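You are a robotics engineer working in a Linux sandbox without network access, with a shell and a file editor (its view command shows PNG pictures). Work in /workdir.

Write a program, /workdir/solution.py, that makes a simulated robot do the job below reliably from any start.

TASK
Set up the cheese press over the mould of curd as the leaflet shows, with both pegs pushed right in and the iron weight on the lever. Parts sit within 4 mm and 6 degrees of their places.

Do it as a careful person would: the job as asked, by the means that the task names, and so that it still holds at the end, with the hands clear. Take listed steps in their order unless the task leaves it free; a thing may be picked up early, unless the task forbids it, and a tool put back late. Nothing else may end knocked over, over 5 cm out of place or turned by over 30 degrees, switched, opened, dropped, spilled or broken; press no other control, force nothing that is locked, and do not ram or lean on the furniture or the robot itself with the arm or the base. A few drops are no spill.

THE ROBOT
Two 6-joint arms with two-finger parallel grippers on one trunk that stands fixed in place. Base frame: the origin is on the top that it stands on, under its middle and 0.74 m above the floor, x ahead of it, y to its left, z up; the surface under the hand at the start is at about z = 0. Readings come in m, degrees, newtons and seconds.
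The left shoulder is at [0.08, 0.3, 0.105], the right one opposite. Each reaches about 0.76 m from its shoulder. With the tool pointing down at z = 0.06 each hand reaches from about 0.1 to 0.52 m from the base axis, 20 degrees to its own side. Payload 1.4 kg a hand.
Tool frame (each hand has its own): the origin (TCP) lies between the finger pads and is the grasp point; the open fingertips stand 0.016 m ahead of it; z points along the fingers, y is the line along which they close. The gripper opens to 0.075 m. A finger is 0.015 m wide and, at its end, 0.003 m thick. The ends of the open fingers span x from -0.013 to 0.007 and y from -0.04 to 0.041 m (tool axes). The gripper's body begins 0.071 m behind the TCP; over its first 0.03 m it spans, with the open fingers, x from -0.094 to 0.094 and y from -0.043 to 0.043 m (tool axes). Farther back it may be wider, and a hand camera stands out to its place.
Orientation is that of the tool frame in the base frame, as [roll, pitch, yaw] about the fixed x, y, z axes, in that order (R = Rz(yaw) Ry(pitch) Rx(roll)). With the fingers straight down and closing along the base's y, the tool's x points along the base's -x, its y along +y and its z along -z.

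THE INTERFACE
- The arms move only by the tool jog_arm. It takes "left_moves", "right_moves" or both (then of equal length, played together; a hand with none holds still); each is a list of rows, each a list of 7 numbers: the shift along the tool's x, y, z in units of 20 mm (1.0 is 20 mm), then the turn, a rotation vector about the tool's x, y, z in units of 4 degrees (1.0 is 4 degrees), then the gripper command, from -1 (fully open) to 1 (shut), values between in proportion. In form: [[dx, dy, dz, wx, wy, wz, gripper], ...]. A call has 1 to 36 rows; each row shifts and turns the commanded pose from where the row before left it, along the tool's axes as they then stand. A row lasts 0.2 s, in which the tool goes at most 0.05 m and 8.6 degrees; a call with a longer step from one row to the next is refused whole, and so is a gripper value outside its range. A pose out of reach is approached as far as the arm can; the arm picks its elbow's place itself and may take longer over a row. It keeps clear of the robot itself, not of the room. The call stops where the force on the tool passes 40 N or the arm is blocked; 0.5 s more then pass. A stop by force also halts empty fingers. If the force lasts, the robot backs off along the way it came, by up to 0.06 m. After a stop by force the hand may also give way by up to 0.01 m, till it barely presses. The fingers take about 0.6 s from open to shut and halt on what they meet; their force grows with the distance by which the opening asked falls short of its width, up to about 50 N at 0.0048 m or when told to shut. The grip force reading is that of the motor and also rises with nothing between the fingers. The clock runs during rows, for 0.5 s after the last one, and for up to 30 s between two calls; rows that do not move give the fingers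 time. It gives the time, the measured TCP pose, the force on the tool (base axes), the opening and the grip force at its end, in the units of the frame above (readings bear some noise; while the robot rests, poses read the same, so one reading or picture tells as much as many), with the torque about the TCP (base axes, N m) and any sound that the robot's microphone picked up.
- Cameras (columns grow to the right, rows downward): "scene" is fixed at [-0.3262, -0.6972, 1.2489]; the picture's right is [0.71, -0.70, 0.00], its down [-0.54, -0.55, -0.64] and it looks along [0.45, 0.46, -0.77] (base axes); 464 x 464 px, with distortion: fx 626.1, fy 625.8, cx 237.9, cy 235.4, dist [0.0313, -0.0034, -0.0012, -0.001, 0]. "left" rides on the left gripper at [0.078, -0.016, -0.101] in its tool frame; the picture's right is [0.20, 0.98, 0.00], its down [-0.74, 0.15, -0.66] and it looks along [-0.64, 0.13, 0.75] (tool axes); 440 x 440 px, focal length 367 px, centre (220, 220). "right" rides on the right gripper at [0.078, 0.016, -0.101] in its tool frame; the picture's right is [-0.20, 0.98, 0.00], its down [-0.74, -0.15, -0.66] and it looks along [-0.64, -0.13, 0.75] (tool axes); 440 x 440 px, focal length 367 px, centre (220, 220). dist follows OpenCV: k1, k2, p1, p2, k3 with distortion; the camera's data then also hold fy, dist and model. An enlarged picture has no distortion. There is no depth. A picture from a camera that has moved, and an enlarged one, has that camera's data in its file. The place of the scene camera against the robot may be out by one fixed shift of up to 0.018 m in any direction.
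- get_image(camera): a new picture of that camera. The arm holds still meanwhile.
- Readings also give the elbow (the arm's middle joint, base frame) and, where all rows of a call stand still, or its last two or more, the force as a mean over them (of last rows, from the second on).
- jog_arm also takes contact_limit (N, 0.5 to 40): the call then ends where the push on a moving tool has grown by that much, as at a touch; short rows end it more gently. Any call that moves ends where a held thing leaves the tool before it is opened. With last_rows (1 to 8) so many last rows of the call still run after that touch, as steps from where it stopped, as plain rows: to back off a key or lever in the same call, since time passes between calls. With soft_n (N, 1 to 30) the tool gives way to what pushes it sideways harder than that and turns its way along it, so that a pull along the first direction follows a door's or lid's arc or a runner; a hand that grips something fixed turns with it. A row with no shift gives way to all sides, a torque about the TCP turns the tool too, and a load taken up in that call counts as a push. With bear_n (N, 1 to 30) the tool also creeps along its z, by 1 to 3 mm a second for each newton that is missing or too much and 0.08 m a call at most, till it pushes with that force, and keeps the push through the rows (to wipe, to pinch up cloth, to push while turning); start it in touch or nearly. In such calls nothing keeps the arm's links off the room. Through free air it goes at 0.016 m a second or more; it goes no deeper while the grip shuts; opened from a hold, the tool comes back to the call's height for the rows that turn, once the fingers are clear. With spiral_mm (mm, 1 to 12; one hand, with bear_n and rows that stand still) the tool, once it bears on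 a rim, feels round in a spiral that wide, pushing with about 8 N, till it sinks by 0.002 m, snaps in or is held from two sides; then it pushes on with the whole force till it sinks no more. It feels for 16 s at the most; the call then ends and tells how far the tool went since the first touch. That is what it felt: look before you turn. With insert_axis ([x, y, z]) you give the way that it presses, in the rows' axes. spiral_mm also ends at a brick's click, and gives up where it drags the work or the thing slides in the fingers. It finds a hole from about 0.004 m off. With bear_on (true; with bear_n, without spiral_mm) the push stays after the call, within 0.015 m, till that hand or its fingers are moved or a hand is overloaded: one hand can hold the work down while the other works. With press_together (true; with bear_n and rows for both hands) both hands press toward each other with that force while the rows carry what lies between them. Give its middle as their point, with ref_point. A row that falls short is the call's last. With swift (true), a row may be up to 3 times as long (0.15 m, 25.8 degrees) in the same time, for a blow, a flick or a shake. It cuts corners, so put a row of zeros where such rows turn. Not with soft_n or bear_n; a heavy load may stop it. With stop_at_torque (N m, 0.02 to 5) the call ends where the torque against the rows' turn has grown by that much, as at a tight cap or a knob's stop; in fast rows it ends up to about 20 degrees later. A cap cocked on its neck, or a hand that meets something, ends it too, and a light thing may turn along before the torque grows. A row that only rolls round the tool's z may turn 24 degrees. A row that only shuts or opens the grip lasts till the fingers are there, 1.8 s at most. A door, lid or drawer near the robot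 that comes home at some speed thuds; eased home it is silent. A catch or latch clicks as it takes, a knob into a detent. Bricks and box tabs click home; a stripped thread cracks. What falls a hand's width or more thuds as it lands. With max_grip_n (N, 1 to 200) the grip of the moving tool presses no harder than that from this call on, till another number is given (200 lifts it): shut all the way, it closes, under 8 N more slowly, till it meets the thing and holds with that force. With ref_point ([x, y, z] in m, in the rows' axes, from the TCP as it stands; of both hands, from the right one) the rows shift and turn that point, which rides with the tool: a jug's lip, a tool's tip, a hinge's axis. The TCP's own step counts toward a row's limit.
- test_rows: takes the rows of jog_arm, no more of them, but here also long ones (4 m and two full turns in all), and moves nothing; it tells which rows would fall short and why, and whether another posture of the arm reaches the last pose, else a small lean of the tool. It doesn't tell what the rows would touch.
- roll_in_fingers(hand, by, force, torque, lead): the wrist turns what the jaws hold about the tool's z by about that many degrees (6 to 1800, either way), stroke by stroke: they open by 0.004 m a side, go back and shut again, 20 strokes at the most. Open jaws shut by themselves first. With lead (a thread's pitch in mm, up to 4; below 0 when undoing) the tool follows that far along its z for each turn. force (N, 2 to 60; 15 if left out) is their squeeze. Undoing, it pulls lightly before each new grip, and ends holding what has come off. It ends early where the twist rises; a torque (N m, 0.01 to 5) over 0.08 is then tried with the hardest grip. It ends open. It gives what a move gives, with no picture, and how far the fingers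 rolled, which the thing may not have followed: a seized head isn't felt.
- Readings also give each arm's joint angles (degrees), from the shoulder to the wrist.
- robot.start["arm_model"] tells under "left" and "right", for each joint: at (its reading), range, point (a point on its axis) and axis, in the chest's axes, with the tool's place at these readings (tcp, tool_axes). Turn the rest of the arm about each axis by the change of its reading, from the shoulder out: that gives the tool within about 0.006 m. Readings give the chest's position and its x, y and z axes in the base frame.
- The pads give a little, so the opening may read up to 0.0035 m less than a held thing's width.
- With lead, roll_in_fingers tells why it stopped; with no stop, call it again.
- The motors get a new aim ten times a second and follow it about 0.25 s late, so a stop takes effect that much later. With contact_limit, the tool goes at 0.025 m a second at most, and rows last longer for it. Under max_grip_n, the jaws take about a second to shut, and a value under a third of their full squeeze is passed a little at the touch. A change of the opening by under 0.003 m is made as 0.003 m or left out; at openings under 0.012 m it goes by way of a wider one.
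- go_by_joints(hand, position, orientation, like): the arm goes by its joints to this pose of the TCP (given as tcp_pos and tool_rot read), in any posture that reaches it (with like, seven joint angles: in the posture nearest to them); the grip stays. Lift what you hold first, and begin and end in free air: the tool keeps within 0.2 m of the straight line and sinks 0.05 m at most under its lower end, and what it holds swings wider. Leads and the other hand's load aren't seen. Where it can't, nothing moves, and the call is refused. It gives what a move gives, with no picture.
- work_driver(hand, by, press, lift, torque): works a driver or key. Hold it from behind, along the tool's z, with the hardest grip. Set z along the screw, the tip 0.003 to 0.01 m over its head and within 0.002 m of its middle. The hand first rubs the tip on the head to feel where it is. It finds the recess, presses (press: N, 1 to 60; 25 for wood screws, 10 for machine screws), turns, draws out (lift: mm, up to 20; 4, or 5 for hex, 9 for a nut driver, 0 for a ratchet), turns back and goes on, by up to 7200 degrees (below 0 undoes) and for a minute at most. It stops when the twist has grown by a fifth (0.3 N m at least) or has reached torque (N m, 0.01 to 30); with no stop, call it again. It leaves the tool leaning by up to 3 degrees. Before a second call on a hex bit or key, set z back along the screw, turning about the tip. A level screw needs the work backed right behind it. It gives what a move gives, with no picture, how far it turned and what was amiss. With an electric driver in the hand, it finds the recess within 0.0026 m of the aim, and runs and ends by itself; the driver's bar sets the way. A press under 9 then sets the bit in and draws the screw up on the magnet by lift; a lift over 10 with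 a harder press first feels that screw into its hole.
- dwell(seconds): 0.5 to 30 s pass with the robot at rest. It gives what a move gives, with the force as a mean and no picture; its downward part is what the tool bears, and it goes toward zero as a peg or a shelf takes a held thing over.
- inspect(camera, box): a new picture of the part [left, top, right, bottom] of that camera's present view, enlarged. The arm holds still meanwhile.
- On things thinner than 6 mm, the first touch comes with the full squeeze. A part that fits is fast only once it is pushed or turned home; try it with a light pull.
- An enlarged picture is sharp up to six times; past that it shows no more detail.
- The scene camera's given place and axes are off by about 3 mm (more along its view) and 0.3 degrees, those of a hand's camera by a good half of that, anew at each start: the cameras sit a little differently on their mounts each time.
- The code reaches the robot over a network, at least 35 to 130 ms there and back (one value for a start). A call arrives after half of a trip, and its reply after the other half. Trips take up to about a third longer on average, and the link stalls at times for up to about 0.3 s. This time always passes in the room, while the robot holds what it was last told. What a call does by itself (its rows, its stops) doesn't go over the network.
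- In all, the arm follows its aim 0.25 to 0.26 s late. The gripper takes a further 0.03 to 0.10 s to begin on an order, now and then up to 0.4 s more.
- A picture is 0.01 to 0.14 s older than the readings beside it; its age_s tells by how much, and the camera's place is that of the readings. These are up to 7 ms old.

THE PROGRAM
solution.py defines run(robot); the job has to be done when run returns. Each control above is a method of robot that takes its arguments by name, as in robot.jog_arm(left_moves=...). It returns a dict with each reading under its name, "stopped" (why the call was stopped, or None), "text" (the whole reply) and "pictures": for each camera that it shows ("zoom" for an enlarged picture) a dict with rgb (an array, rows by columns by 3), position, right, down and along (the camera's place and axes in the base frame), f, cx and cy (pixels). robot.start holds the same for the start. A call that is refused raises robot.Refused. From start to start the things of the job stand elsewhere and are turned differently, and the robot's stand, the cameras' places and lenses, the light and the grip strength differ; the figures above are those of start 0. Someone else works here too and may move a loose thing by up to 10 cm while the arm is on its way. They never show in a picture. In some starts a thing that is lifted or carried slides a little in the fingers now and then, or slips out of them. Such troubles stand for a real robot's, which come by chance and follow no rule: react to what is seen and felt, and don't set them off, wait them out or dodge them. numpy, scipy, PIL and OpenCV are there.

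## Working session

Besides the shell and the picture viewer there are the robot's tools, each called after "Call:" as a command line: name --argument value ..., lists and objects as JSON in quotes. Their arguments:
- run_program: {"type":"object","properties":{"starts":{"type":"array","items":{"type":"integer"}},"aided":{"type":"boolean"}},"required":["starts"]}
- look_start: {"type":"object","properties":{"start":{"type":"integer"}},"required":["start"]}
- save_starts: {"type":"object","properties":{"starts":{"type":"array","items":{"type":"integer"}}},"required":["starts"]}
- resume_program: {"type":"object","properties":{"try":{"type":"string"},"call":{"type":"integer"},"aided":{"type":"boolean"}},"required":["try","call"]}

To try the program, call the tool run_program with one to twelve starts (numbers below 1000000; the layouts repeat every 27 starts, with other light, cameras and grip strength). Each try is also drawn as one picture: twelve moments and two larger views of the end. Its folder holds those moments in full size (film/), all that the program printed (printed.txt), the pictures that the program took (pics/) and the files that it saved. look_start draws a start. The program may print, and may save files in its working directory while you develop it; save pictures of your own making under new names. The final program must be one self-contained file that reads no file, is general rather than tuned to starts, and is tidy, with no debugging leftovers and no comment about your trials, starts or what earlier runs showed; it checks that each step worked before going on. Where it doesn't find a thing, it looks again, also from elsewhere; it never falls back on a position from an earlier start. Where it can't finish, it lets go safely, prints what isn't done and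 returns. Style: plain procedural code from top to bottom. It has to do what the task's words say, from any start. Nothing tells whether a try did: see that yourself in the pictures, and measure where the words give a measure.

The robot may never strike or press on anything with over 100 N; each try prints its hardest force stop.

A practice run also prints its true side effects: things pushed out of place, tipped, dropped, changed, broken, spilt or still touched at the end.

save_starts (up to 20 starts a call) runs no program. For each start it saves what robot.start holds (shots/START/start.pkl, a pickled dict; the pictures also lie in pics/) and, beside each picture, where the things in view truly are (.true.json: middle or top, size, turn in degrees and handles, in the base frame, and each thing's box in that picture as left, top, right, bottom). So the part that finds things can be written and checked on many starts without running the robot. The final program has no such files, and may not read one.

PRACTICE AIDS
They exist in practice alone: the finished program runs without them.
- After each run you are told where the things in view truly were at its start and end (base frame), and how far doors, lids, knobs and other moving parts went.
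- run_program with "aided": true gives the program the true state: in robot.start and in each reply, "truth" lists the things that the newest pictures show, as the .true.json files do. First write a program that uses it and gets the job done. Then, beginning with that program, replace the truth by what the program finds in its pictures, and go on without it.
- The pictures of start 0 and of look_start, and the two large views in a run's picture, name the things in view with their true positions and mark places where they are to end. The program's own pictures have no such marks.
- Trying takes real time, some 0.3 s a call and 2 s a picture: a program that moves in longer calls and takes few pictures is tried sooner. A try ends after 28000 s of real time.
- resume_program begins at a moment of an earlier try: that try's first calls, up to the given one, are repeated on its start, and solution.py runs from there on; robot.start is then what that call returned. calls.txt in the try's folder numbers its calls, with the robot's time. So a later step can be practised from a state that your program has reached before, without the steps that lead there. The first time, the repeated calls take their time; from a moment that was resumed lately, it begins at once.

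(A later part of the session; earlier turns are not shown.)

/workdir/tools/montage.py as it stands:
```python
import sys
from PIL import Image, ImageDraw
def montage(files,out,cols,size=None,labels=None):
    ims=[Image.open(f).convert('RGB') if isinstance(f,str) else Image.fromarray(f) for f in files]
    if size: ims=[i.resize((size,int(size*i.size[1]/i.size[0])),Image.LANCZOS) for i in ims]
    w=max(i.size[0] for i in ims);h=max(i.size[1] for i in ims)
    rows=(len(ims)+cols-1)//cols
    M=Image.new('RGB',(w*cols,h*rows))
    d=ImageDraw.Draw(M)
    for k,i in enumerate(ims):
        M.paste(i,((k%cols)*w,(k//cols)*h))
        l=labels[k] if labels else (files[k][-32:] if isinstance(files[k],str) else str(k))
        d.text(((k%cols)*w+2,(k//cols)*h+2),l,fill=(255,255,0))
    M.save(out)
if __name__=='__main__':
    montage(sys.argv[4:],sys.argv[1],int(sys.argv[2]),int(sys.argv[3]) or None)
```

View /workdir/v/a.png

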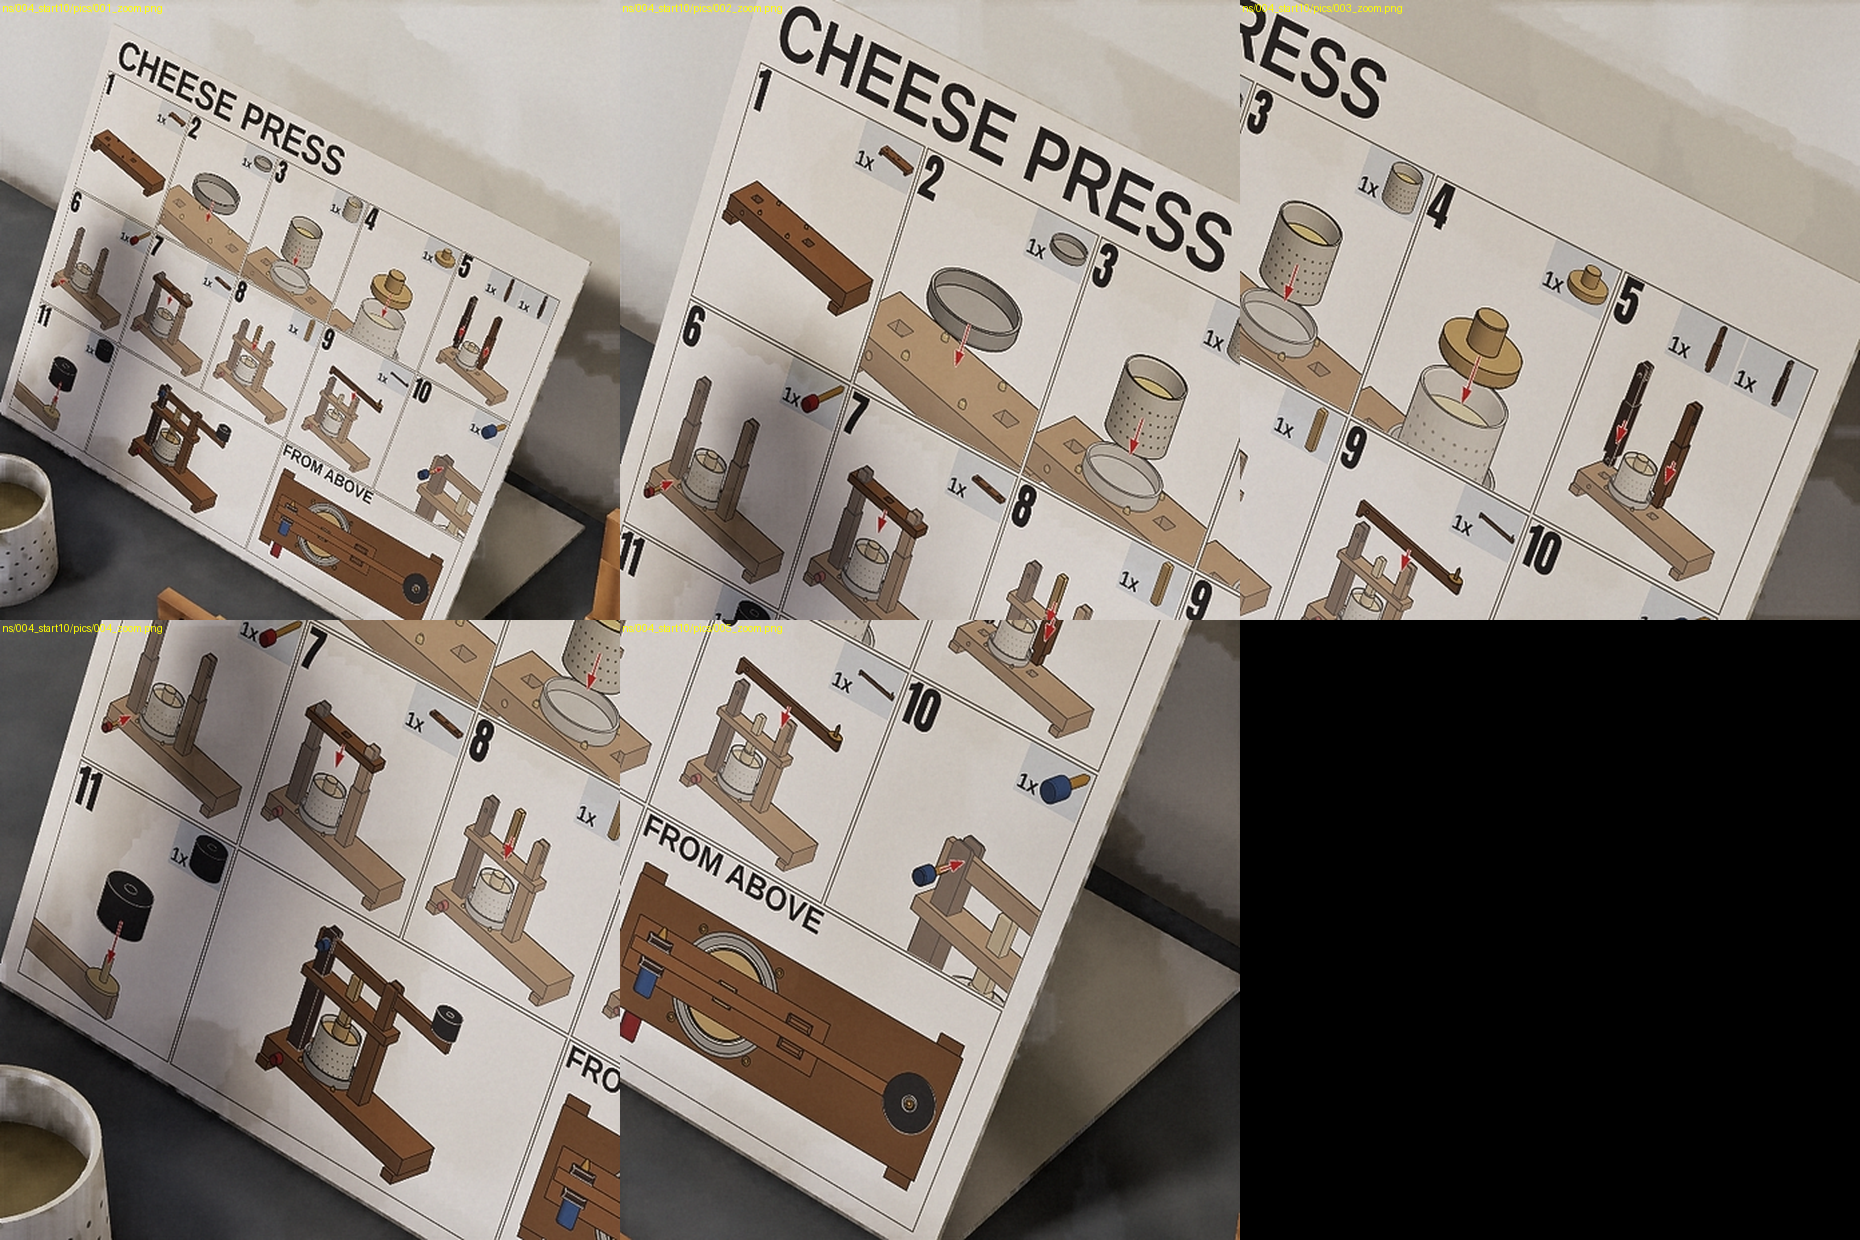

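View /workdir/runs/004_start10/film.png

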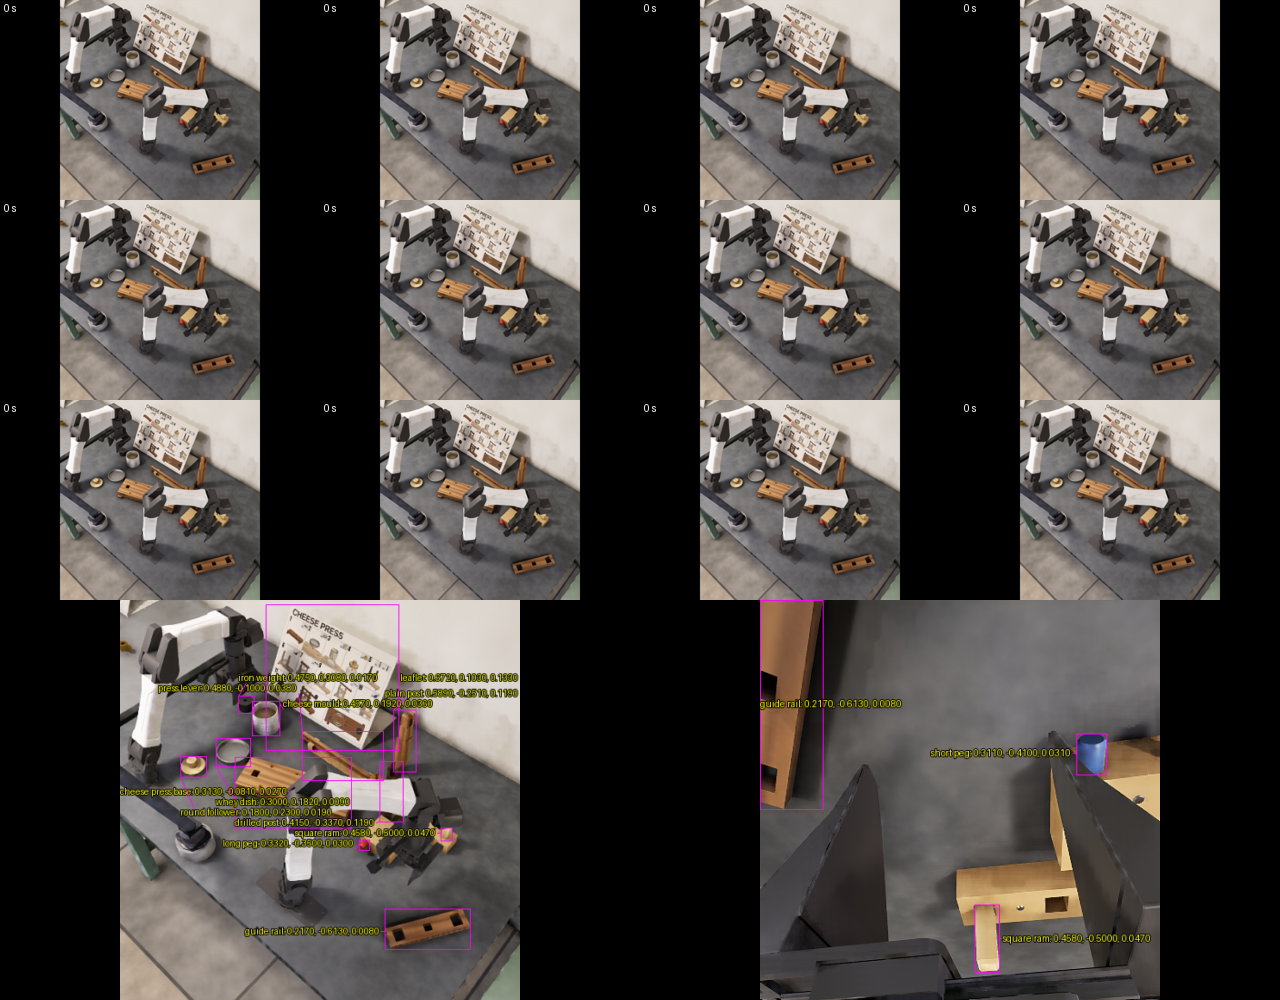

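```bash
cd /workdir
python3 - <<'E'
import pickle,numpy as np
for s in (0,1,8,13):
    d=pickle.load(open(f'shots/{s}/start.pkl','rb'))
    for h in ('left','right'):
        m=d['arm_model'][h]; P=np.array(m['point']);A=np.array(m['axis']);T=np.array(m['tool_axes']);tcp=np.array(m['tcp'])
        # wrist point
        M=np.stack([A[5],-A[6]],1); t=np.linalg.lstsq(M,P[6]-P[5],rcond=None)[0]; W=P[5]+t[0]*A[5]; W2=P[6]+t[1]*A[6]
        u=P[3]-P[1];f=P[4]-P[3]
        el=lambda v: np.degrees(np.arctan2(v[2],v[:2]@rad))
        rad=np.array([A[1][1],-A[1][0]])
        print(s,h,m['at'],'L',np.linalg.norm(u).round(4),np.linalg.norm(f).round(4),np.linalg.norm(W-P[4]).round(4),np.linalg.norm(W-W2).round(4),'tcp-W',(T@(tcp-W)).round(4),'el',round(el(u)+m['at'][1],2),round(el(f)+m['at'][1]+m['at'][3],2),round(el(W-P[4])+m['at'][1]+m['at'][3]+m['at'][4],2),round(el(A[5])+m['at'][1]+m['at'][3]+m['at'][4],2),P[0],(T@A[6]).round(3))
        p=d['pictures'][h]
        from scipy.spatial.transform import Rotation as Ro
        R=Ro.from_euler('xyz',d[h+'_tool_rot'],degrees=True).as_matrix()
        print('    cam',(R.T@(p['position']-d[h+'_tcp_pos'])).round(4),(R.T@p['right']).round(3),(R.T@p['down']).round(3),(R.T@p['along']).round(3),p['f'],p['cx'], np.array(d[h+'_tcp_pos'])-tcp)
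E
```

```text
0 left [0.49, 25.26, 0.0, 76.57, 79.96, 89.52, 0.59] L 0.264 0.2523 0.074 0.0001 tcp-W [ 0.0439 -0.      0.1663] el 90.01 103.76 90.01 180.0 [ 0.06    0.3    -0.0409] [-0.  0. -1.]
    cam [ 0.0786 -0.0162 -0.1022] [0.202 0.979 0.001] [-0.738  0.153 -0.657] [-0.644  0.132  0.754] 367.3 220.0 [-0.0002  0.      0.1049]
0 right [0.47, 26.24, 0.0, 73.89, 81.78, 89.6, 0.66] L 0.264 0.2523 0.074 0.0 tcp-W [ 0.044  -0.      0.1663] el 90.0 103.77 89.96 360.0 [ 0.06   -0.3    -0.0409] [0. 0. 1.]
    cam [ 0.0768  0.0161 -0.1003] [-0.204  0.979  0.001] [-0.738 -0.153 -0.657] [-0.643 -0.135  0.754] 367.3 220.0 [1.000e-04 0.000e+00 1.049e-01]
1 left [0.59, 25.42, 0.0, 75.86, 80.52, 89.49, 0.47] L 0.264 0.2522 0.074 0.0 tcp-W [0.044  0.     0.1663] el 90.01 103.76 90.03 180.0 [ 0.06    0.3    -0.0409] [ 0. -0. -1.]
    cam [ 0.0768 -0.0158 -0.1023] [ 0.203  0.979 -0.001] [-0.738  0.153 -0.657] [-0.643  0.134  0.754] 367.3 220.0 [0.     0.     0.1048]
1 right [11.8, 25.55, 0.0, 74.22, 81.66, 89.61, 11.81] L 0.264 0.2522 0.074 0.0 tcp-W [0.044  0.     0.1663] el 90.01 103.77 90.02 359.99 [ 0.06   -0.3    -0.0409] [ 0. -0.  1.]
    cam [ 0.0785  0.0158 -0.1004] [-0.202  0.979 -0.001] [-0.738 -0.153 -0.657] [-0.644 -0.132  0.754] 367.3 220.0 [1.000e-04 0.000e+00 1.048e-01]
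8 left [0.53, 25.3, 0.0, 76.52, 79.48, 89.52, 0.57] L 0.264 0.2523 0.0739 0.0 tcp-W [0.044  0.     0.1663] el 90.0 103.75 89.98 180.0 [ 0.06    0.3    -0.0409] [-0.  0. -1.]
    cam [ 0.0784 -0.0158 -0.102 ] [0.204 0.979 0.001] [-0.738  0.154 -0.657] [-0.643  0.133  0.754] 367.3 220.0 [1.00e-04 2.00e-04 1.05e-01]
8 right [0.42, 26.36, 0.0, 73.66, 81.77, 89.59, 0.69] L 0.264 0.2522 0.074 0.0 tcp-W [0.044  0.     0.1663] el 90.01 103.77 90.01 360.0 [ 0.06   -0.3    -0.0409] [0. 0. 1.]
    cam [ 0.0772  0.0155 -0.1003] [-0.202  0.979  0.002] [-0.738 -0.151 -0.658] [-0.644 -0.134  0.753] 367.3 220.0 [1.00e-04 2.00e-04 1.05e-01]
13 left [0.51, 25.28, 0.0, 76.97, 78.64, 89.6, 0.68] L 0.2641 0.2523 0.074 0.0 tcp-W [0.0441 0.     0.1663] el 90.01 103.75 90.0 180.0 [ 0.06    0.3    -0.0409] [-0.  0. -1.]
    cam [ 0.0785 -0.0164 -0.1024] [0.202 0.979 0.   ] [-0.739  0.153 -0.657] [-0.643  0.132  0.754] 367.3 220.0 [-1.00e-04 -1.00e-04  1.05e-01]
13 right [0.54, 26.41, 0.0, 73.71, 81.95, 89.49, 0.65] L 0.264 0.2522 0.074 0.0 tcp-W [0.044  0.     0.1662] el 90.01 103.76 90.04 360.01 [ 0.06   -0.3    -0.0409] [ 0. -0.  1.]
    cam [ 0.0771  0.0166 -0.1001] [-0.204  0.979  0.001] [-0.738 -0.153 -0.657] [-0.643 -0.134  0.754] 367.3 220.0 [0.    0.    0.105]
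```

```bash
cd /workdir; mkdir -p dev; cat > dev/kin.py <<'E'
import numpy as np
from scipy.spatial.transform import Rotation as Rot
SIDE={'left':1.0,'right':-1.0}
def rx(a):
    c,s=np.cos(a),np.sin(a); return np.array([[1,0,0],[0,c,-s],[0,s,c]])
def ry(a):
    c,s=np.cos(a),np.sin(a); return np.array([[c,0,s],[0,1,0],[-s,0,c]])
def rz(a):
    c,s=np.cos(a),np.sin(a); return np.array([[c,-s,0],[s,c,0],[0,0,1]])
def pose(R=np.eye(3),p=(0,0,0)):
    T=np.eye(4);T[:3,:3]=R;T[:3,3]=p;return T
def inv(T):
    return pose(T[:3,:3].T,-T[:3,:3].T@T[:3,3])
def read_pose(r,h):
    return pose(Rot.from_euler('xyz',r[h+'_tool_rot'],degrees=True).as_matrix(),r[h+'_tcp_pos'])
def read_q(r,h):
    return np.radians(np.delete(r[h+'_joint angles'],2))
LO=np.radians([-148,-88,2,-88,2,-118]);HI=np.radians([173,118,175,88,178,118])
def fk(h,q,frames=False):
    s=SIDE[h]
    F=[pose(rz(-s*q[0]),(0.06,0.3*s,0.105))]
    F.append(F[-1]@pose(ry(q[1]),(0.02,0,0)))
    F.append(F[-1]@pose(ry(q[2]),(0,0,0.264)))
    e=np.radians(13.76)
    F.append(F[-1]@pose(ry(q[3]),(-0.25225*np.sin(e),0,0.25225*np.cos(e))))
    F.append(F[-1]@pose(rx(-s*(q[4]-np.pi/2)),(0,0,0.074)))
    F.append(F[-1]@pose(rz(-s*q[5])))
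    T=F[-1]@pose(p=(0.044,0,0.1663))
    return (T,F) if frames else T
def ik(h,T):
    s=SIDE[h];R=T[:3,:3]
    W=T[:3,3]-R@[0.044,0,0.1663]-[0.06,0.3*s,0.105]
    az=np.arctan2(W[1],W[0]);L=rz(-az)@R
    pitch=np.arctan2(L[0,2],L[2,2])
    if pitch<-np.pi/2: pitch+=2*np.pi
    L=ry(-pitch)@L
    a=np.arctan2(-L[1,2],L[2,2]);L=rx(-a)@L
    b=np.arctan2(L[1,0],L[0,0])
    u=np.hypot(W[0],W[1])-0.02-0.074*np.sin(pitch);v=W[2]-0.074*np.cos(pitch)
    c=(u*u+v*v-0.264**2-0.25225**2)/(2*0.264*0.25225)
    if abs(c)>1: return None
    e=np.arccos(c)
    q2=np.arctan2(u,v)-np.arctan2(0.25225*np.sin(e),0.264+0.25225*c)
    q3=e+np.radians(13.76)
    return np.array([-s*az,q2,q3,pitch-q2-q3,np.pi/2-s*a,-s*b])
def margin(q):
    return -1 if q is None else np.degrees(min((q-LO).min(),(HI-q).min()))
def aim(z,y):
    z=np.array(z,float);z/=np.linalg.norm(z);y=np.array(y,float);y-=z*(y@z);y/=np.linalg.norm(y)
    return np.stack([np.cross(y,z),y,z],1)
def rows_between(A,B,g,step=0.04,turn=7.0):
    w=Rot.from_matrix(A[:3,:3].T@B[:3,:3]).as_rotvec();d=B[:3,3]-A[:3,3]
    n=int(max(1,np.ceil(np.linalg.norm(d)/step),np.ceil(np.degrees(np.linalg.norm(w))/turn)))
    out=[]
    for i in range(n):
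        R=A[:3,:3]@Rot.from_rotvec(w*i/n).as_matrix()
        out.append([*(R.T@d/n/0.02),*(np.degrees(w)/n/4),g])
    return [[float(x) for x in r] for r in out]
def diff(A,B):
    return np.r_[(B[:3,3]-A[:3,3])*1000,np.degrees(Rot.from_matrix(B[:3,:3]@A[:3,:3].T).as_rotvec())]
E
cat > /tmp/t.py <<'E'
import sys;sys.path.insert(0,'/workdir/dev')
from kin import *
import pickle
np.set_printoptions(precision=2,suppress=True,linewidth=160)
for s in (0,1,8,13):
    d=pickle.load(open(f'/workdir/shots/{s}/start.pkl','rb'))
    for h in ('left','right'):
        q=np.radians(np.delete(d['arm_model'][h]['at'],2))
        print(diff(fk(h,q),read_pose(d,h)),np.degrees(ik(h,read_pose(d,h))-q))
# workspace: for tilt outward t, max/min radius at heights
for z in (0.01,0.05,0.1,0.15,0.2,0.25,0.3,0.35):
    s=f'z {z}: '
    for t in (-20,0,15,30,45,60,75,90,110):
        R=aim([np.sin(np.radians(t)),0,-np.cos(np.radians(t))],[0,1,0])
        ok=[r for r in np.arange(0.02,0.8,0.01) if margin(ik('right',pose(R,(0.06+r,-0.3,z))))>3]
        s+=f'{t}:'+(f'{min(ok):.2f}-{max(ok):.2f} ' if ok else '--------- ')
    print(s)
E
python3 /tmp/t.py
cat > solution.py <<'E'
import sys,os,time
print(os.getcwd(),os.path.exists('/workdir/dev/kin.py'),os.cpu_count(),sys.version)
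sys.path.insert(0,'/workdir/dev')
from kin import *
np.set_printoptions(precision=2,suppress=True,linewidth=160)
def run(robot):
    h='left'
    r=robot.start; T0=read_pose(r,h)
    def show(tag,r):
        print(tag,r['clock'],diff(T0,read_pose(r,h)),r[h+'_ft_force'],r['stopped'],list(r.get('pictures',{})),diff(fk(h,read_q(r,h)),read_pose(r,h)))
    for i in range(3):
        t=time.time();r=robot.jog_arm(left_moves=[[0,0,0,0,0,0,-1]]);show('zero %.2f'%(time.time()-t),r)
    print(r['text'])
    for i in range(10):
        r=robot.jog_arm(left_moves=[[0,0,-.05,0,0,0,-1]]);show('up1',r)
    for i in range(10):
        r=robot.jog_arm(left_moves=[[0,0,.05,0,0,0,-1]]);show('dn1',r)
    for i in range(8):
        r=robot.jog_arm(left_moves=[[0,-.05,0,0,0,0,-1]]);show('y-1',r)
    for i in range(8):
        r=robot.jog_arm(left_moves=[[0,.05,0,0,0,0,-1]]);show('y+1',r)
    for i in range(8):
        r=robot.jog_arm(left_moves=[[.05,0,0,0,0,0,-1]]);show('x+1',r)
    for i in range(8):
        r=robot.jog_arm(left_moves=[[-.05,0,0,0,0,0,-1]]);show('x-1',r)
    for k in range(2):
        r=robot.jog_arm(left_moves=[[2,0,0,0,0,0,-1]]*3);show('x+120',r)
        r=robot.dwell(seconds=1);show('dwell',r)
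        r=robot.jog_arm(left_moves=[[-2,0,0,0,0,0,-1]]*3);show('x-120',r)
        r=robot.dwell(seconds=1);show('dwell',r)
    print(r['text'])
    r=robot.test_rows(left_moves=[[0,0,-10,0,0,0,-1]]);print(r)
    t=time.time();r=robot.get_image(camera='left');print(time.time()-t,r['text'],list(r))
    t=time.time();r=robot.get_image(camera='scene');print(time.time()-t)
    t=time.time();r=robot.inspect(camera='left',box=[0,0,220,110]);print(time.time()-t,r['text'],r['pictures']['zoom']['rgb'].shape,{k:v for k,v in r['pictures']['zoom'].items() if k!='rgb'})
    t=time.time();r=robot.inspect(camera='left',box=[0,0,440,440]);print(time.time()-t,r['text'],r['pictures']['zoom']['rgb'].shape)
E
```

```text
[-0.15 -0.   -0.05 -0.04  0.01  0.  ] [-0.02 -0.03  0.06 -0.02 -0.04 -0.02]
[ 0.04 -0.03 -0.07  0.02 -0.01 -0.01] [-0.01 -0.01  0.02 -0.03 -0.02 -0.01]
[ 0.03 -0.02 -0.17 -0.   -0.    0.02] [-0.    0.    0.04 -0.04 -0.01  0.02]
[ 0.03 -0.03 -0.15  0.01  0.02  0.01] [-0.01  0.02  0.01 -0.01 -0.01 -0.02]
[ 0.04  0.23  0.01 -0.03 -0.   -0.04] [-0.04  0.01 -0.01  0.   -0.03 -0.08]
[ 0.07  0.21  0.1   0.01  0.01 -0.03] [ 0.02  0.02 -0.06  0.04 -0.01  0.05]
[-0.15 -0.12  0.02 -0.01  0.01  0.03] [ 0.01 -0.03  0.04 -0.01 -0.01  0.04]
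[0.02 0.05 0.08 0.01 0.02 0.01] [ 0.    0.03 -0.06  0.05 -0.01 -0.01]
z 0.01: -20:0.02-0.35 0:0.02-0.46 15:0.02-0.53 30:0.07-0.60 45:0.14-0.66 60:0.29-0.71 75:0.34-0.75 90:0.53-0.77 110:0.68-0.75 
z 0.05: -20:0.02-0.31 0:0.02-0.44 15:0.03-0.52 30:0.05-0.58 45:0.12-0.65 60:0.19-0.71 75:0.33-0.75 90:0.48-0.77 110:0.67-0.76 
z 0.1: -20:0.08-0.21 0:0.05-0.40 15:0.05-0.49 30:0.05-0.56 45:0.09-0.63 60:0.16-0.69 75:0.22-0.74 90:0.36-0.77 110:0.64-0.77 
z 0.15: -20:--------- 0:0.14-0.31 15:0.09-0.45 30:0.07-0.53 45:0.09-0.61 60:0.13-0.68 75:0.20-0.73 90:0.31-0.76 110:0.60-0.77 
z 0.2: -20:--------- 0:--------- 15:0.16-0.38 30:0.10-0.50 45:0.09-0.58 60:0.13-0.65 75:0.16-0.71 90:0.23-0.75 110:0.51-0.77 
z 0.25: -20:--------- 0:--------- 15:--------- 30:0.15-0.44 45:0.09-0.54 60:0.13-0.62 75:0.15-0.69 90:0.19-0.74 110:0.24-0.76 
z 0.3: -20:--------- 0:--------- 15:--------- 30:--------- 45:0.13-0.48 60:0.13-0.58 75:0.15-0.66 90:0.17-0.71 110:0.22-0.75 
z 0.35: -20:--------- 0:--------- 15:--------- 30:--------- 45:0.21-0.41 60:0.13-0.52 75:0.15-0.62 90:0.17-0.68 110:0.18-0.73 
```

Call:
run_program --starts '[9]'

```text
start 9: the program ran to its end; ended at 55 s after 68 calls; force stops 0; side effects: none; picture: runs/005_start9/film.png
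truly, at the start (base frame, m): cheese press base middle [0.247, -0.208, 0.027], turned -94.0 degrees; whey dish middle [0.289, 0.12, 0.009], turned -115.0 degrees; cheese mould middle [0.397, -0.042, 0.036], turned -24.0 degrees; round follower middle [0.385, 0.304, 0.019], turned -72.0 degrees; drilled post middle [0.658, -0.414, 0.119], turned -16.0 degrees; plain post middle [0.612, -0.571, 0.119], turned -12.0 degrees; guide rail middle [0.266, -0.602, 0.008], turned -174.0 degrees; square ram middle [0.458, -0.6, 0.047], turned -90.0 degrees; press lever middle [0.488, -0.2, 0.038], turned -90.0 degrees; iron weight middle [0.131, 0.158, 0.017], turned 9.0 degrees; long peg middle [0.332, -0.45, 0.03], turned -90.0 degrees; short peg middle [0.311, -0.51, 0.031], turned -90.0 degrees; leaflet middle [0.631, 0.08, 0.133], turned -89.0 degrees
truly, at the end (base frame, m): cheese press base middle [0.247, -0.208, 0.027], turned -94.0 degrees; whey dish middle [0.289, 0.12, 0.009], turned -115.0 degrees; cheese mould middle [0.397, -0.042, 0.036], turned -24.0 degrees; round follower middle [0.385, 0.304, 0.019], turned -72.0 degrees; drilled post middle [0.658, -0.414, 0.119], turned -16.0 degrees; plain post middle [0.612, -0.571, 0.119], turned -12.0 degrees; guide rail middle [0.266, -0.602, 0.008], turned -174.0 degrees; square ram middle [0.458, -0.6, 0.047], turned -90.0 degrees; press lever middle [0.488, -0.2, 0.038], turned -90.0 degrees; iron weight middle [0.131, 0.158, 0.017], turned 9.0 degrees; long peg middle [0.332, -0.45, 0.03], turned -90.0 degrees; short peg middle [0.311, -0.51, 0.031], turned -90.0 degrees; leaflet middle [0.631, 0.08, 0.133], turned -89.0 degrees
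4 [-118.3    0.7    1.5   -0.     0.3    0.1] [1.1, 0.3, -0.2] None [] [-0.23  0.26 -0.06 -0.02  0.09  0.  ]
dwell 46.0 [-118.6    0.6    1.5   -0.     0.3    0.1] [1.7, -0.8, 1.3] None [] [-0.11  0.16 -0.15 -0.02 -0.01  0.  ]
x-120 47.2 [-1.4 -0.5  2.5  0.  -0.4  0.1] [-4.0, -0.6, -1.7] None [] [-0.07  0.08 -0.27 -0.01  0.09  0.  ]
dwell 48.7 [-0.9 -0.5  2.4  0.  -0.5  0.1] [-2.5, 0.2, -1.3] None [] [ 0.01  0.09 -0.29 -0.01  0.09  0.  ]
x+120 49.9 [-120.2    0.8    1.6   -0.     0.3    0.1] [2.5, -0.8, 0.6] None [] [ 0.16  0.27  0.43 -0.02 -0.01  0.1 ]
dwell 51.5 [-120.6    0.6    1.4   -0.     0.4    0. ] [1.2, -0.1, 0.3] None [] [ 0.2   0.06  0.58 -0.02 -0.01  0.  ]
x-120 52.7 [-3.3 -0.2  2.8  0.  -0.3  0.1] [-4.2, -0.3, -1.6] None [] [ 0.09  0.36  0.18 -0.01 -0.01  0.  ]
dwell 54.3 [-2.3 -0.4  3.2  0.  -0.5  0.1] [-1.3, 1.2, 0.2] None [] [-0.13  0.18  0.05 -0.01 -0.01  0.  ]
clock: 54.3
left_tcp_pos: [0.3944, 0.2949, 0.1166]
left_tool_rot: [-179.4, -0.5, -179.7]
left_ft_force: [-1.3, 1.2, 0.2]
left_mean force: [-2.42, -0.13, -0.71]
left_moment: [-0.01, 0.02, 0.02]
left_grip_width: 0.075
left_grip_force: 0.1
left_joint angles: [0.5, 24.3, 0.0, 77.0, 79.2, 89.4, 0.8]
left_elbow: [0.1889, 0.2991, 0.346]
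right_tcp_pos: [0.1794, -0.5323, 0.1194]
right_tool_rot: [-179.6, -0.7, -180.0]
right_ft_force: [-0.4, -0.3, -1.1]
right_mean force: [0.01, -0.02, 0.08]
right_moment: [0.04, -0.01, -0.04]
right_grip_width: 0.075
right_grip_force: 0.0
right_joint angles: [-54.4, 2.7, 0.0, 103.3, 74.2, 90.8, -54.4]
right_elbow: [0.0791, -0.3259, 0.3691]
chest position: [0.0001, 0.0, 0.1049]
chest axes: [[1.0, 0.0, 0.0], [0.0, 1.0, 0.0], [0.0, 0.0, 1.0]]
{'stopped': None, 'text': 'left hand would fall short: row 1 (row 1: joint 4 at its end (1 is at the shoulder); short by 0.166 m and 0.0 degrees; no clear posture reaches the last pose from here)', 'left hand would fall short': 'row 1 (row 1: joint 4 at its end (1 is at the shoulder); short by 0.166 m and 0.0 degrees; no clear posture reaches the last pose from here)', 'pictures': {}}
0.9089012145996094 taken ['stopped', 'text', 'taken', 'pictures']
0.8638732433319092
0.481703519821167 2.00 times; it has an f, cx and cy of its own (440, 440, 3) {'position': array([0.32, 0.28, 0.22]), 'right': array([-0.21,  0.98, -0.01]), 'down': array([0.74, 0.16, 0.65]), 'along': array([ 0.64,  0.13, -0.76]), 'f': 734.6, 'cx': 440.0, 'cy': 440.0, 'age_s': 0.038}
0.5476365089416504 1.00 times; it has an f, cx and cy of its own (440, 440, 3)
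```

```bash
cd /workdir; head -95 runs/005_start9/printed.txt | cut -c1-110 | grep -v '^left_\|^right_\|^chest'
```

```text
/workdir/runs/005_start9 True 2 3.13.15 (main, Aug  5 2026, 12:25:43) [GCC 15.3.0]
zero 0.66 0.8 [ 0.  -0.2  0.   0.  -0.  -0.1] [-0.9, 0.0, -0.8] None [] [ 0.01  0.24  0.14 -0.01 -0.01  0.  ]
zero 0.56 1.6 [ 0.  -0.2  0.   0.  -0.  -0.1] [-0.5, 0.2, 0.5] None [] [ 0.01  0.24  0.14 -0.01 -0.01  0.  ]
zero 0.54 2.3 [ 0.  -0.2  0.   0.  -0.  -0.1] [0.6, -0.3, -0.1] None [] [ 0.01  0.24  0.14 -0.01 -0.01  0.  ]
clock: 2.3
left joints allow a turn about the tool's z of: [120.0, -120.0]
up1 3.1 [-0.1 -0.3  0.   0.  -0.  -0.1] [-0.6, -0.3, -0.2] None [] [-0.09  0.14  0.14 -0.01 -0.01  0.  ]
up1 3.9 [-0.5 -0.3  0.2 -0.   0.1 -0.1] [-1.1, 0.3, -0.9] None [] [-0.06  0.14 -0.19 -0.01 -0.01  0.  ]
up1 4.7 [-0.5 -0.3  0.2 -0.   0.1 -0.1] [-0.4, -0.2, -0.3] None [] [-0.48  0.14 -0.1  -0.01  0.09  0.  ]
up1 5.4 [-0.6 -0.4  1.2 -0.   0.2 -0.1] [-1.3, -0.3, -0.8] None [] [-0.12  0.04 -0.07 -0.01  0.09  0.  ]
up1 6.2 [-0.2  0.1  3.1 -0.   0.1 -0. ] [0.5, 0.4, -0.4] None [] [ 0.35 -0.05  0.07 -0.01 -0.01  0.  ]
up1 7.0 [ 0.  -0.1  3.  -0.   0.1 -0.1] [-1.5, -0.6, -1.2] None [] [ 0.15 -0.25 -0.38 -0.01  0.09 -0.1 ]
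up1 7.8 [-1.   0.   4.1 -0.   0.3 -0. ] [-1.7, 0.1, -1.1] None [] [ 0.43 -0.16  0.02 -0.01 -0.01  0.  ]
up1 8.6 [-0.7  0.1  5.9 -0.   0.1 -0. ] [-1.4, 0.8, -0.6] None [] [ 0.01 -0.05 -0.2  -0.01 -0.01  0.  ]
up1 9.3 [-0.4  0.1  7.3 -0.   0.1 -0. ] [-2.0, 0.2, -0.5] None [] [ 0.4  -0.05 -0.12 -0.01 -0.01  0.  ]
up1 10.1 [-0.3  0.4  8.8  0.   0.   0. ] [-0.1, 0.1, 0.0] None [] [ 0.2   0.25 -0.29 -0.01 -0.01  0.  ]
dn1 10.9 [ 0.   0.   8.7  0.  -0.  -0.1] [-0.8, 0.0, -1.0] None [] [ 0.05 -0.15  0.24 -0.01 -0.01 -0.1 ]
dn1 11.7 [ 0.2  0.1  8.8  0.  -0.1 -0. ] [1.3, -0.5, 0.1] None [] [-0.14 -0.04 -0.13 -0.01  0.09  0.  ]
dn1 12.5 [ 0.5 -0.1  8.7  0.  -0.2 -0.1] [1.6, -0.4, 0.9] None [] [-0.25  0.35 -0.15 -0.01  0.09  0.  ]
dn1 13.2 [ 1.  -0.2  8.3  0.  -0.3 -0.1] [0.9, -0.4, 0.5] None [] [ 0.22  0.25 -0.11 -0.01 -0.01  0.  ]
dn1 14.0 [ 1.1 -0.3  8.1  0.  -0.3 -0.1] [-0.3, -0.8, 0.9] None [] [ 0.29  0.15  0.25 -0.01 -0.11  0.  ]
dn1 14.8 [ 1.4 -0.2  7.3  0.  -0.3 -0.1] [0.9, 0.0, 0.9] None [] [ 0.12  0.25  0.41 -0.01 -0.01  0.  ]
dn1 15.6 [ 0.5 -0.5  4.7  0.  -0.1 -0.1] [1.2, 0.3, 0.3] None [] [-0.08 -0.05 -0.27 -0.01  0.09  0.  ]
dn1 16.4 [ 0.8 -0.1  4.   0.  -0.1 -0.1] [-0.2, 0.8, 0.4] None [] [ 0.14 -0.24  0.46 -0.01 -0.01 -0.1 ]
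dn1 17.1 [ 0.6 -0.1  2.4  0.  -0.1 -0.1] [0.8, 0.1, 1.7] None [] [-0.1   0.35 -0.38 -0.01  0.09  0.  ]
dn1 17.9 [ 0.8 -0.1  1.9  0.  -0.2 -0.1] [1.4, -0.5, 1.4] None [] [-0.34  0.35 -0.35 -0.01  0.09  0.  ]
y-1 18.7 [ 0.2 -0.6  0.6  0.  -0.  -0.1] [0.2, 0.8, 0.6] None [] [ 0.24 -0.16 -0.14 -0.01 -0.01  0.  ]
y-1 19.6 [ 0.  -1.1  0.6  0.  -0.  -0.2] [0.4, 1.1, 0.3] None [] [ 0.05  0.   -0.14 -0.01 -0.01 -0.1 ]
y-1 20.4 [ 0.1 -1.6  0.7  0.  -0.  -0.2] [0.5, 0.0, 0.2] None [] [ 0.16  0.09 -0.04 -0.01 -0.01  0.  ]
y-1 21.2 [ 0.2 -2.6  0.8  0.  -0.  -0.1] [0.6, 0.1, -0.2] None [] [ 0.27 -0.17  0.05 -0.02 -0.01  0.  ]
y-1 21.9 [ 0.2 -2.6  0.8  0.  -0.  -0.1] [0.2, 0.3, -0.1] None [] [ 0.27 -0.17  0.05 -0.02 -0.01  0.  ]
y-1 22.7 [ 0.1 -4.1  0.6  0.  -0.  -0.2] [0.1, 0.2, -0.2] None [] [ 0.2  -0.34 -0.15 -0.02 -0.01 -0.1 ]
y-1 23.5 [ 0.  -5.4  0.6  0.  -0.  -0.2] [-0.3, 0.8, -0.7] None [] [ 0.13 -0.31 -0.15 -0.02 -0.01 -0.1 ]
y-1 24.3 [-0.2 -6.6  0.6 -0.   0.1 -0.2] [0.6, -0.4, 0.3] None [] [-0.01  0.33 -0.15 -0.02  0.09  0.1 ]
y+1 25.1 [-0.2 -6.2  0.6  0.  -0.  -0.2] [-0.1, -0.3, 0.2] None [] [-0.03  0.14 -0.15 -0.02 -0.01  0.  ]
y+1 25.8 [ 0.2 -5.   0.5  0.   0.   0. ] [-1.1, -0.1, -0.7] None [] [ 0.31  0.17  0.3  -0.03 -0.11  0.  ]
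y+1 26.6 [ 0.4 -5.   0.6  0.  -0.1 -0. ] [2.5, 0.6, 1.0] None [] [ 0.11  0.18 -0.07 -0.02 -0.01  0.  ]
y+1 27.4 [ 0.2 -4.8  0.4  0.   0.   0. ] [0.9, 0.8, 0.0] None [] [-0.09  0.38 -0.27 -0.02  0.09  0.  ]
y+1 28.4 [ 0.1 -4.5  0.4  0.   0.   0. ] [1.2, -0.2, -0.1] None [] [-0.2   0.01 -0.27 -0.02  0.09  0.  ]
y+1 29.1 [ 0.  -3.5  0.5  0.  -0.   0.1] [0.7, 0.5, 0.0] None [] [ 0.08 -0.25 -0.25 -0.02 -0.01  0.  ]
y+1 29.9 [ 0.  -2.2  0.1  0.  -0.   0.1] [0.5, 0.0, 0.2] None [] [-0.36 -0.27 -0.56 -0.02  0.09  0.  ]
y+1 30.7 [ 0.  -1.3  0.4  0.  -0.   0.1] [1.1, 0.4, 0.8] None [] [-0.37 -0.04 -0.26 -0.01  0.09  0.  ]
x+1 31.5 [-0.5 -0.7 -0.2 -0.   0.1  0.1] [2.1, 0.2, 0.2] None [] [ 0.33 -0.04  0.2  -0.02 -0.11 -0.1 ]
x+1 32.2 [-2.6 -0.7 -1.8 -0.   0.6  0.1] [3.2, 0.3, 1.0] None [] [-0.17 -0.05  0.46 -0.03 -0.01 -0.1 ]
x+1 33.0 [-3.1 -0.7 -2.3 -0.   0.7  0.1] [1.4, -0.1, 0.7] None [] [-0.26 -0.05  0.31 -0.03 -0.01 -0.1 ]
x+1 33.8 [-3.4 -0.8 -3.4 -0.   0.8  0.1] [2.4, -1.1, 1.0] None [] [ 0.26  0.42 -0.2  -0.03 -0.01  0.  ]
x+1 34.6 [-4.8 -0.8 -3.4 -0.   0.8  0.1] [2.0, 0.0, 0.3] None [] [ 0.09 -0.25  0.2  -0.03 -0.11  0.  ]
x+1 35.4 [-5.1 -1.2 -2.6 -0.   0.8  0.1] [2.3, 0.3, -0.2] None [] [ 0.23  0.   -0.18 -0.03 -0.01  0.  ]
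x+1 36.1 [-6.4 -0.9 -2.7 -0.   0.7  0.1] [3.0, -0.4, 0.6] None [] [-0.25  0.22  0.12 -0.02 -0.01  0.1 ]
x+1 36.9 [-7.5 -0.7 -2.6 -0.   0.8  0.1] [1.9, -0.5, 0.9] None [] [-0.11 -0.17  0.19 -0.03 -0.01  0.  ]
x-1 37.7 [-7.  -0.8 -2.8 -0.   0.7  0.1] [1.7, 0.0, 0.0] None [] [-0.02 -0.27  0.08 -0.02 -0.01  0.  ]
x-1 38.5 [-7.3 -0.6 -2.8 -0.   0.8  0.1] [-1.6, -1.4, -1.7] None [] [ 0.09 -0.07 -0.01 -0.03 -0.01  0.  ]
x-1 39.3 [-7.1 -0.8 -2.6 -0.   0.8  0.1] [-1.2, -0.2, -0.8] None [] [-0.12 -0.27 -0.16 -0.02  0.09  0.  ]
x-1 40.0 [-5.2 -0.7 -1.2 -0.   0.3  0.1] [0.4, 0.1, -0.5] None [] [-0.27 -0.15 -0.09 -0.02  0.09  0.  ]
x-1 40.8 [-4.7 -0.7 -0.7 -0.   0.2  0.1] [-2.9, -0.5, -1.5] None [] [-0.16 -0.15 -0.38 -0.02  0.09  0.  ]
x-1 41.6 [-4.5 -0.7 -0.6 -0.   0.2  0.1] [-1.1, 0.5, -0.9] None [] [ 0.04 -0.15 -0.28 -0.02  0.09  0.  ]
x-1 42.4 [-2.  -1.1  1.2  0.  -0.4  0.1] [-1.0, 0.8, -1.7] None [] [-0.31  0.06  0.11 -0.01 -0.01  0.1 ]
x-1 43.2 [-1.  -1.   1.4  0.  -0.3  0.1] [-1.4, -0.1, -0.1] None [] [ 0.3   0.17 -0.26 -0.01 -0.01  0.1 ]
x+120 44.4 [-118.3    0.7    1.5   -0.     0.3    0.1] [1.1, 0.3, -0.2] None [] [-0.23  0.26 -0.06 -0.02  0.09
dwell 46.0 [-118.6    0.6    1.5   -0.     0.3    0.1] [1.7, -0.8, 1.3] None [] [-0.11  0.16 -0.15 -0.02 -0.01
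x-120 47.2 [-1.4 -0.5  2.5  0.  -0.4  0.1] [-4.0, -0.6, -1.7] None [] [-0.07  0.08 -0.27 -0.01  0.09  0.  ]
dwell 48.7 [-0.9 -0.5  2.4  0.  -0.5  0.1] [-2.5, 0.2, -1.3] None [] [ 0.01  0.09 -0.29 -0.01  0.09  0.  ]
x+120 49.9 [-120.2    0.8    1.6   -0.     0.3    0.1] [2.5, -0.8, 0.6] None [] [ 0.16  0.27  0.43 -0.02 -0.01
dwell 51.5 [-120.6    0.6    1.4   -0.     0.4    0. ] [1.2, -0.1, 0.3] None [] [ 0.2   0.06  0.58 -0.02 -0.01
x-120 52.7 [-3.3 -0.2  2.8  0.  -0.3  0.1] [-4.2, -0.3, -1.6] None [] [ 0.09  0.36  0.18 -0.01 -0.01  0.  ]
dwell 54.3 [-2.3 -0.4  3.2  0.  -0.5  0.1] [-1.3, 1.2, 0.2] None [] [-0.13  0.18  0.05 -0.01 -0.01  0.  ]
clock: 54.3
```

```bash
cd /workdir; cat > dev/devlib.py <<'E'
import pickle,json
from kin import *
np.set_printoptions(precision=2,suppress=True,linewidth=160)
class Arm:
    def __init__(s,robot,h):
        s.robot=robot;s.h=h;s.cmd=read_pose(robot.start,h);s.r=robot.start;s.g=-1
    def play(s,rows,**k):
        for i in range(0,len(rows),36):
            s.r=s.robot.jog_arm(**{s.h+'_moves':rows[i:i+36]},**k)
            if s.r['stopped']: print('STOP',s.r['stopped']);break
        return s.r
    def line(s,T,**k):
        rows=rows_between(s.cmd,T,s.g,k.pop('step',0.04));s.cmd=T.copy();return s.play(rows,**k)
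    def joints(s,*qs):
        rows=[];q0=ik(s.h,s.cmd)
        for q in qs:
            n=int(np.degrees(abs(q-q0).max())/3)+1
            P=[fk(s.h,q0+(q-q0)*(i+1)/n) for i in range(n)]
            i=0
            while i<n:
                j=i
                while j+1<n and len(rows_between(s.cmd,P[j+1],0))==1: j+=1
                rows+=rows_between(s.cmd,P[j],s.g);s.cmd=P[j];i=j+1
            q0=q
        return s.play(rows)
def mount(r,h):
    p=r['pictures'][h]
    return inv(read_pose(r,h))@pose(Rot.from_matrix(np.stack([p['right'],p['down'],p['along']],1)).as_matrix(),p['position'])
def proj(p,X):
    c=(np.asarray(X)-p['position'])@np.stack([p['right'],p['down'],p['along']],1)
    return c[...,:2]/c[...,2:]*p['f']+[p['cx'],p['cy']],c[...,2]
def box_at(p,X,size):
    u,z=proj(p,X);n=p['rgb'].shape[0];s=min(n,max(n/6,size*p['f']/z))
    l=int(np.clip(u[0]-s/2,0,n-s));t=int(np.clip(u[1]-s/2,0,n-s));s=int(np.ceil(s))
    return [l,t,min(n,l+s),min(n,t+s)]
E
cat > solution.py <<'E'
import sys
sys.path.insert(0,'/workdir/dev')
from devlib import *
def run(robot):
    T={t['name']:t for t in robot.start['truth']}
    p=robot.start['pictures']['scene']
    out=[]
    for n,size in (('cheese press base',.36),('drilled post',.26),('plain post',.26),('guide rail',.22),('press lever',.33),('short peg',.2),('square ram',.2),('whey dish',.12),('cheese mould',.12),('round follower',.1),('iron weight',.1)):
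        if n in T:
            r=robot.inspect(camera='scene',box=box_at(p,T[n]['centre'],size));out.append((n,r['pictures']['zoom']))
    pickle.dump((T,out),open('zooms.pkl','wb'))
E
```

```text
(no output)
```

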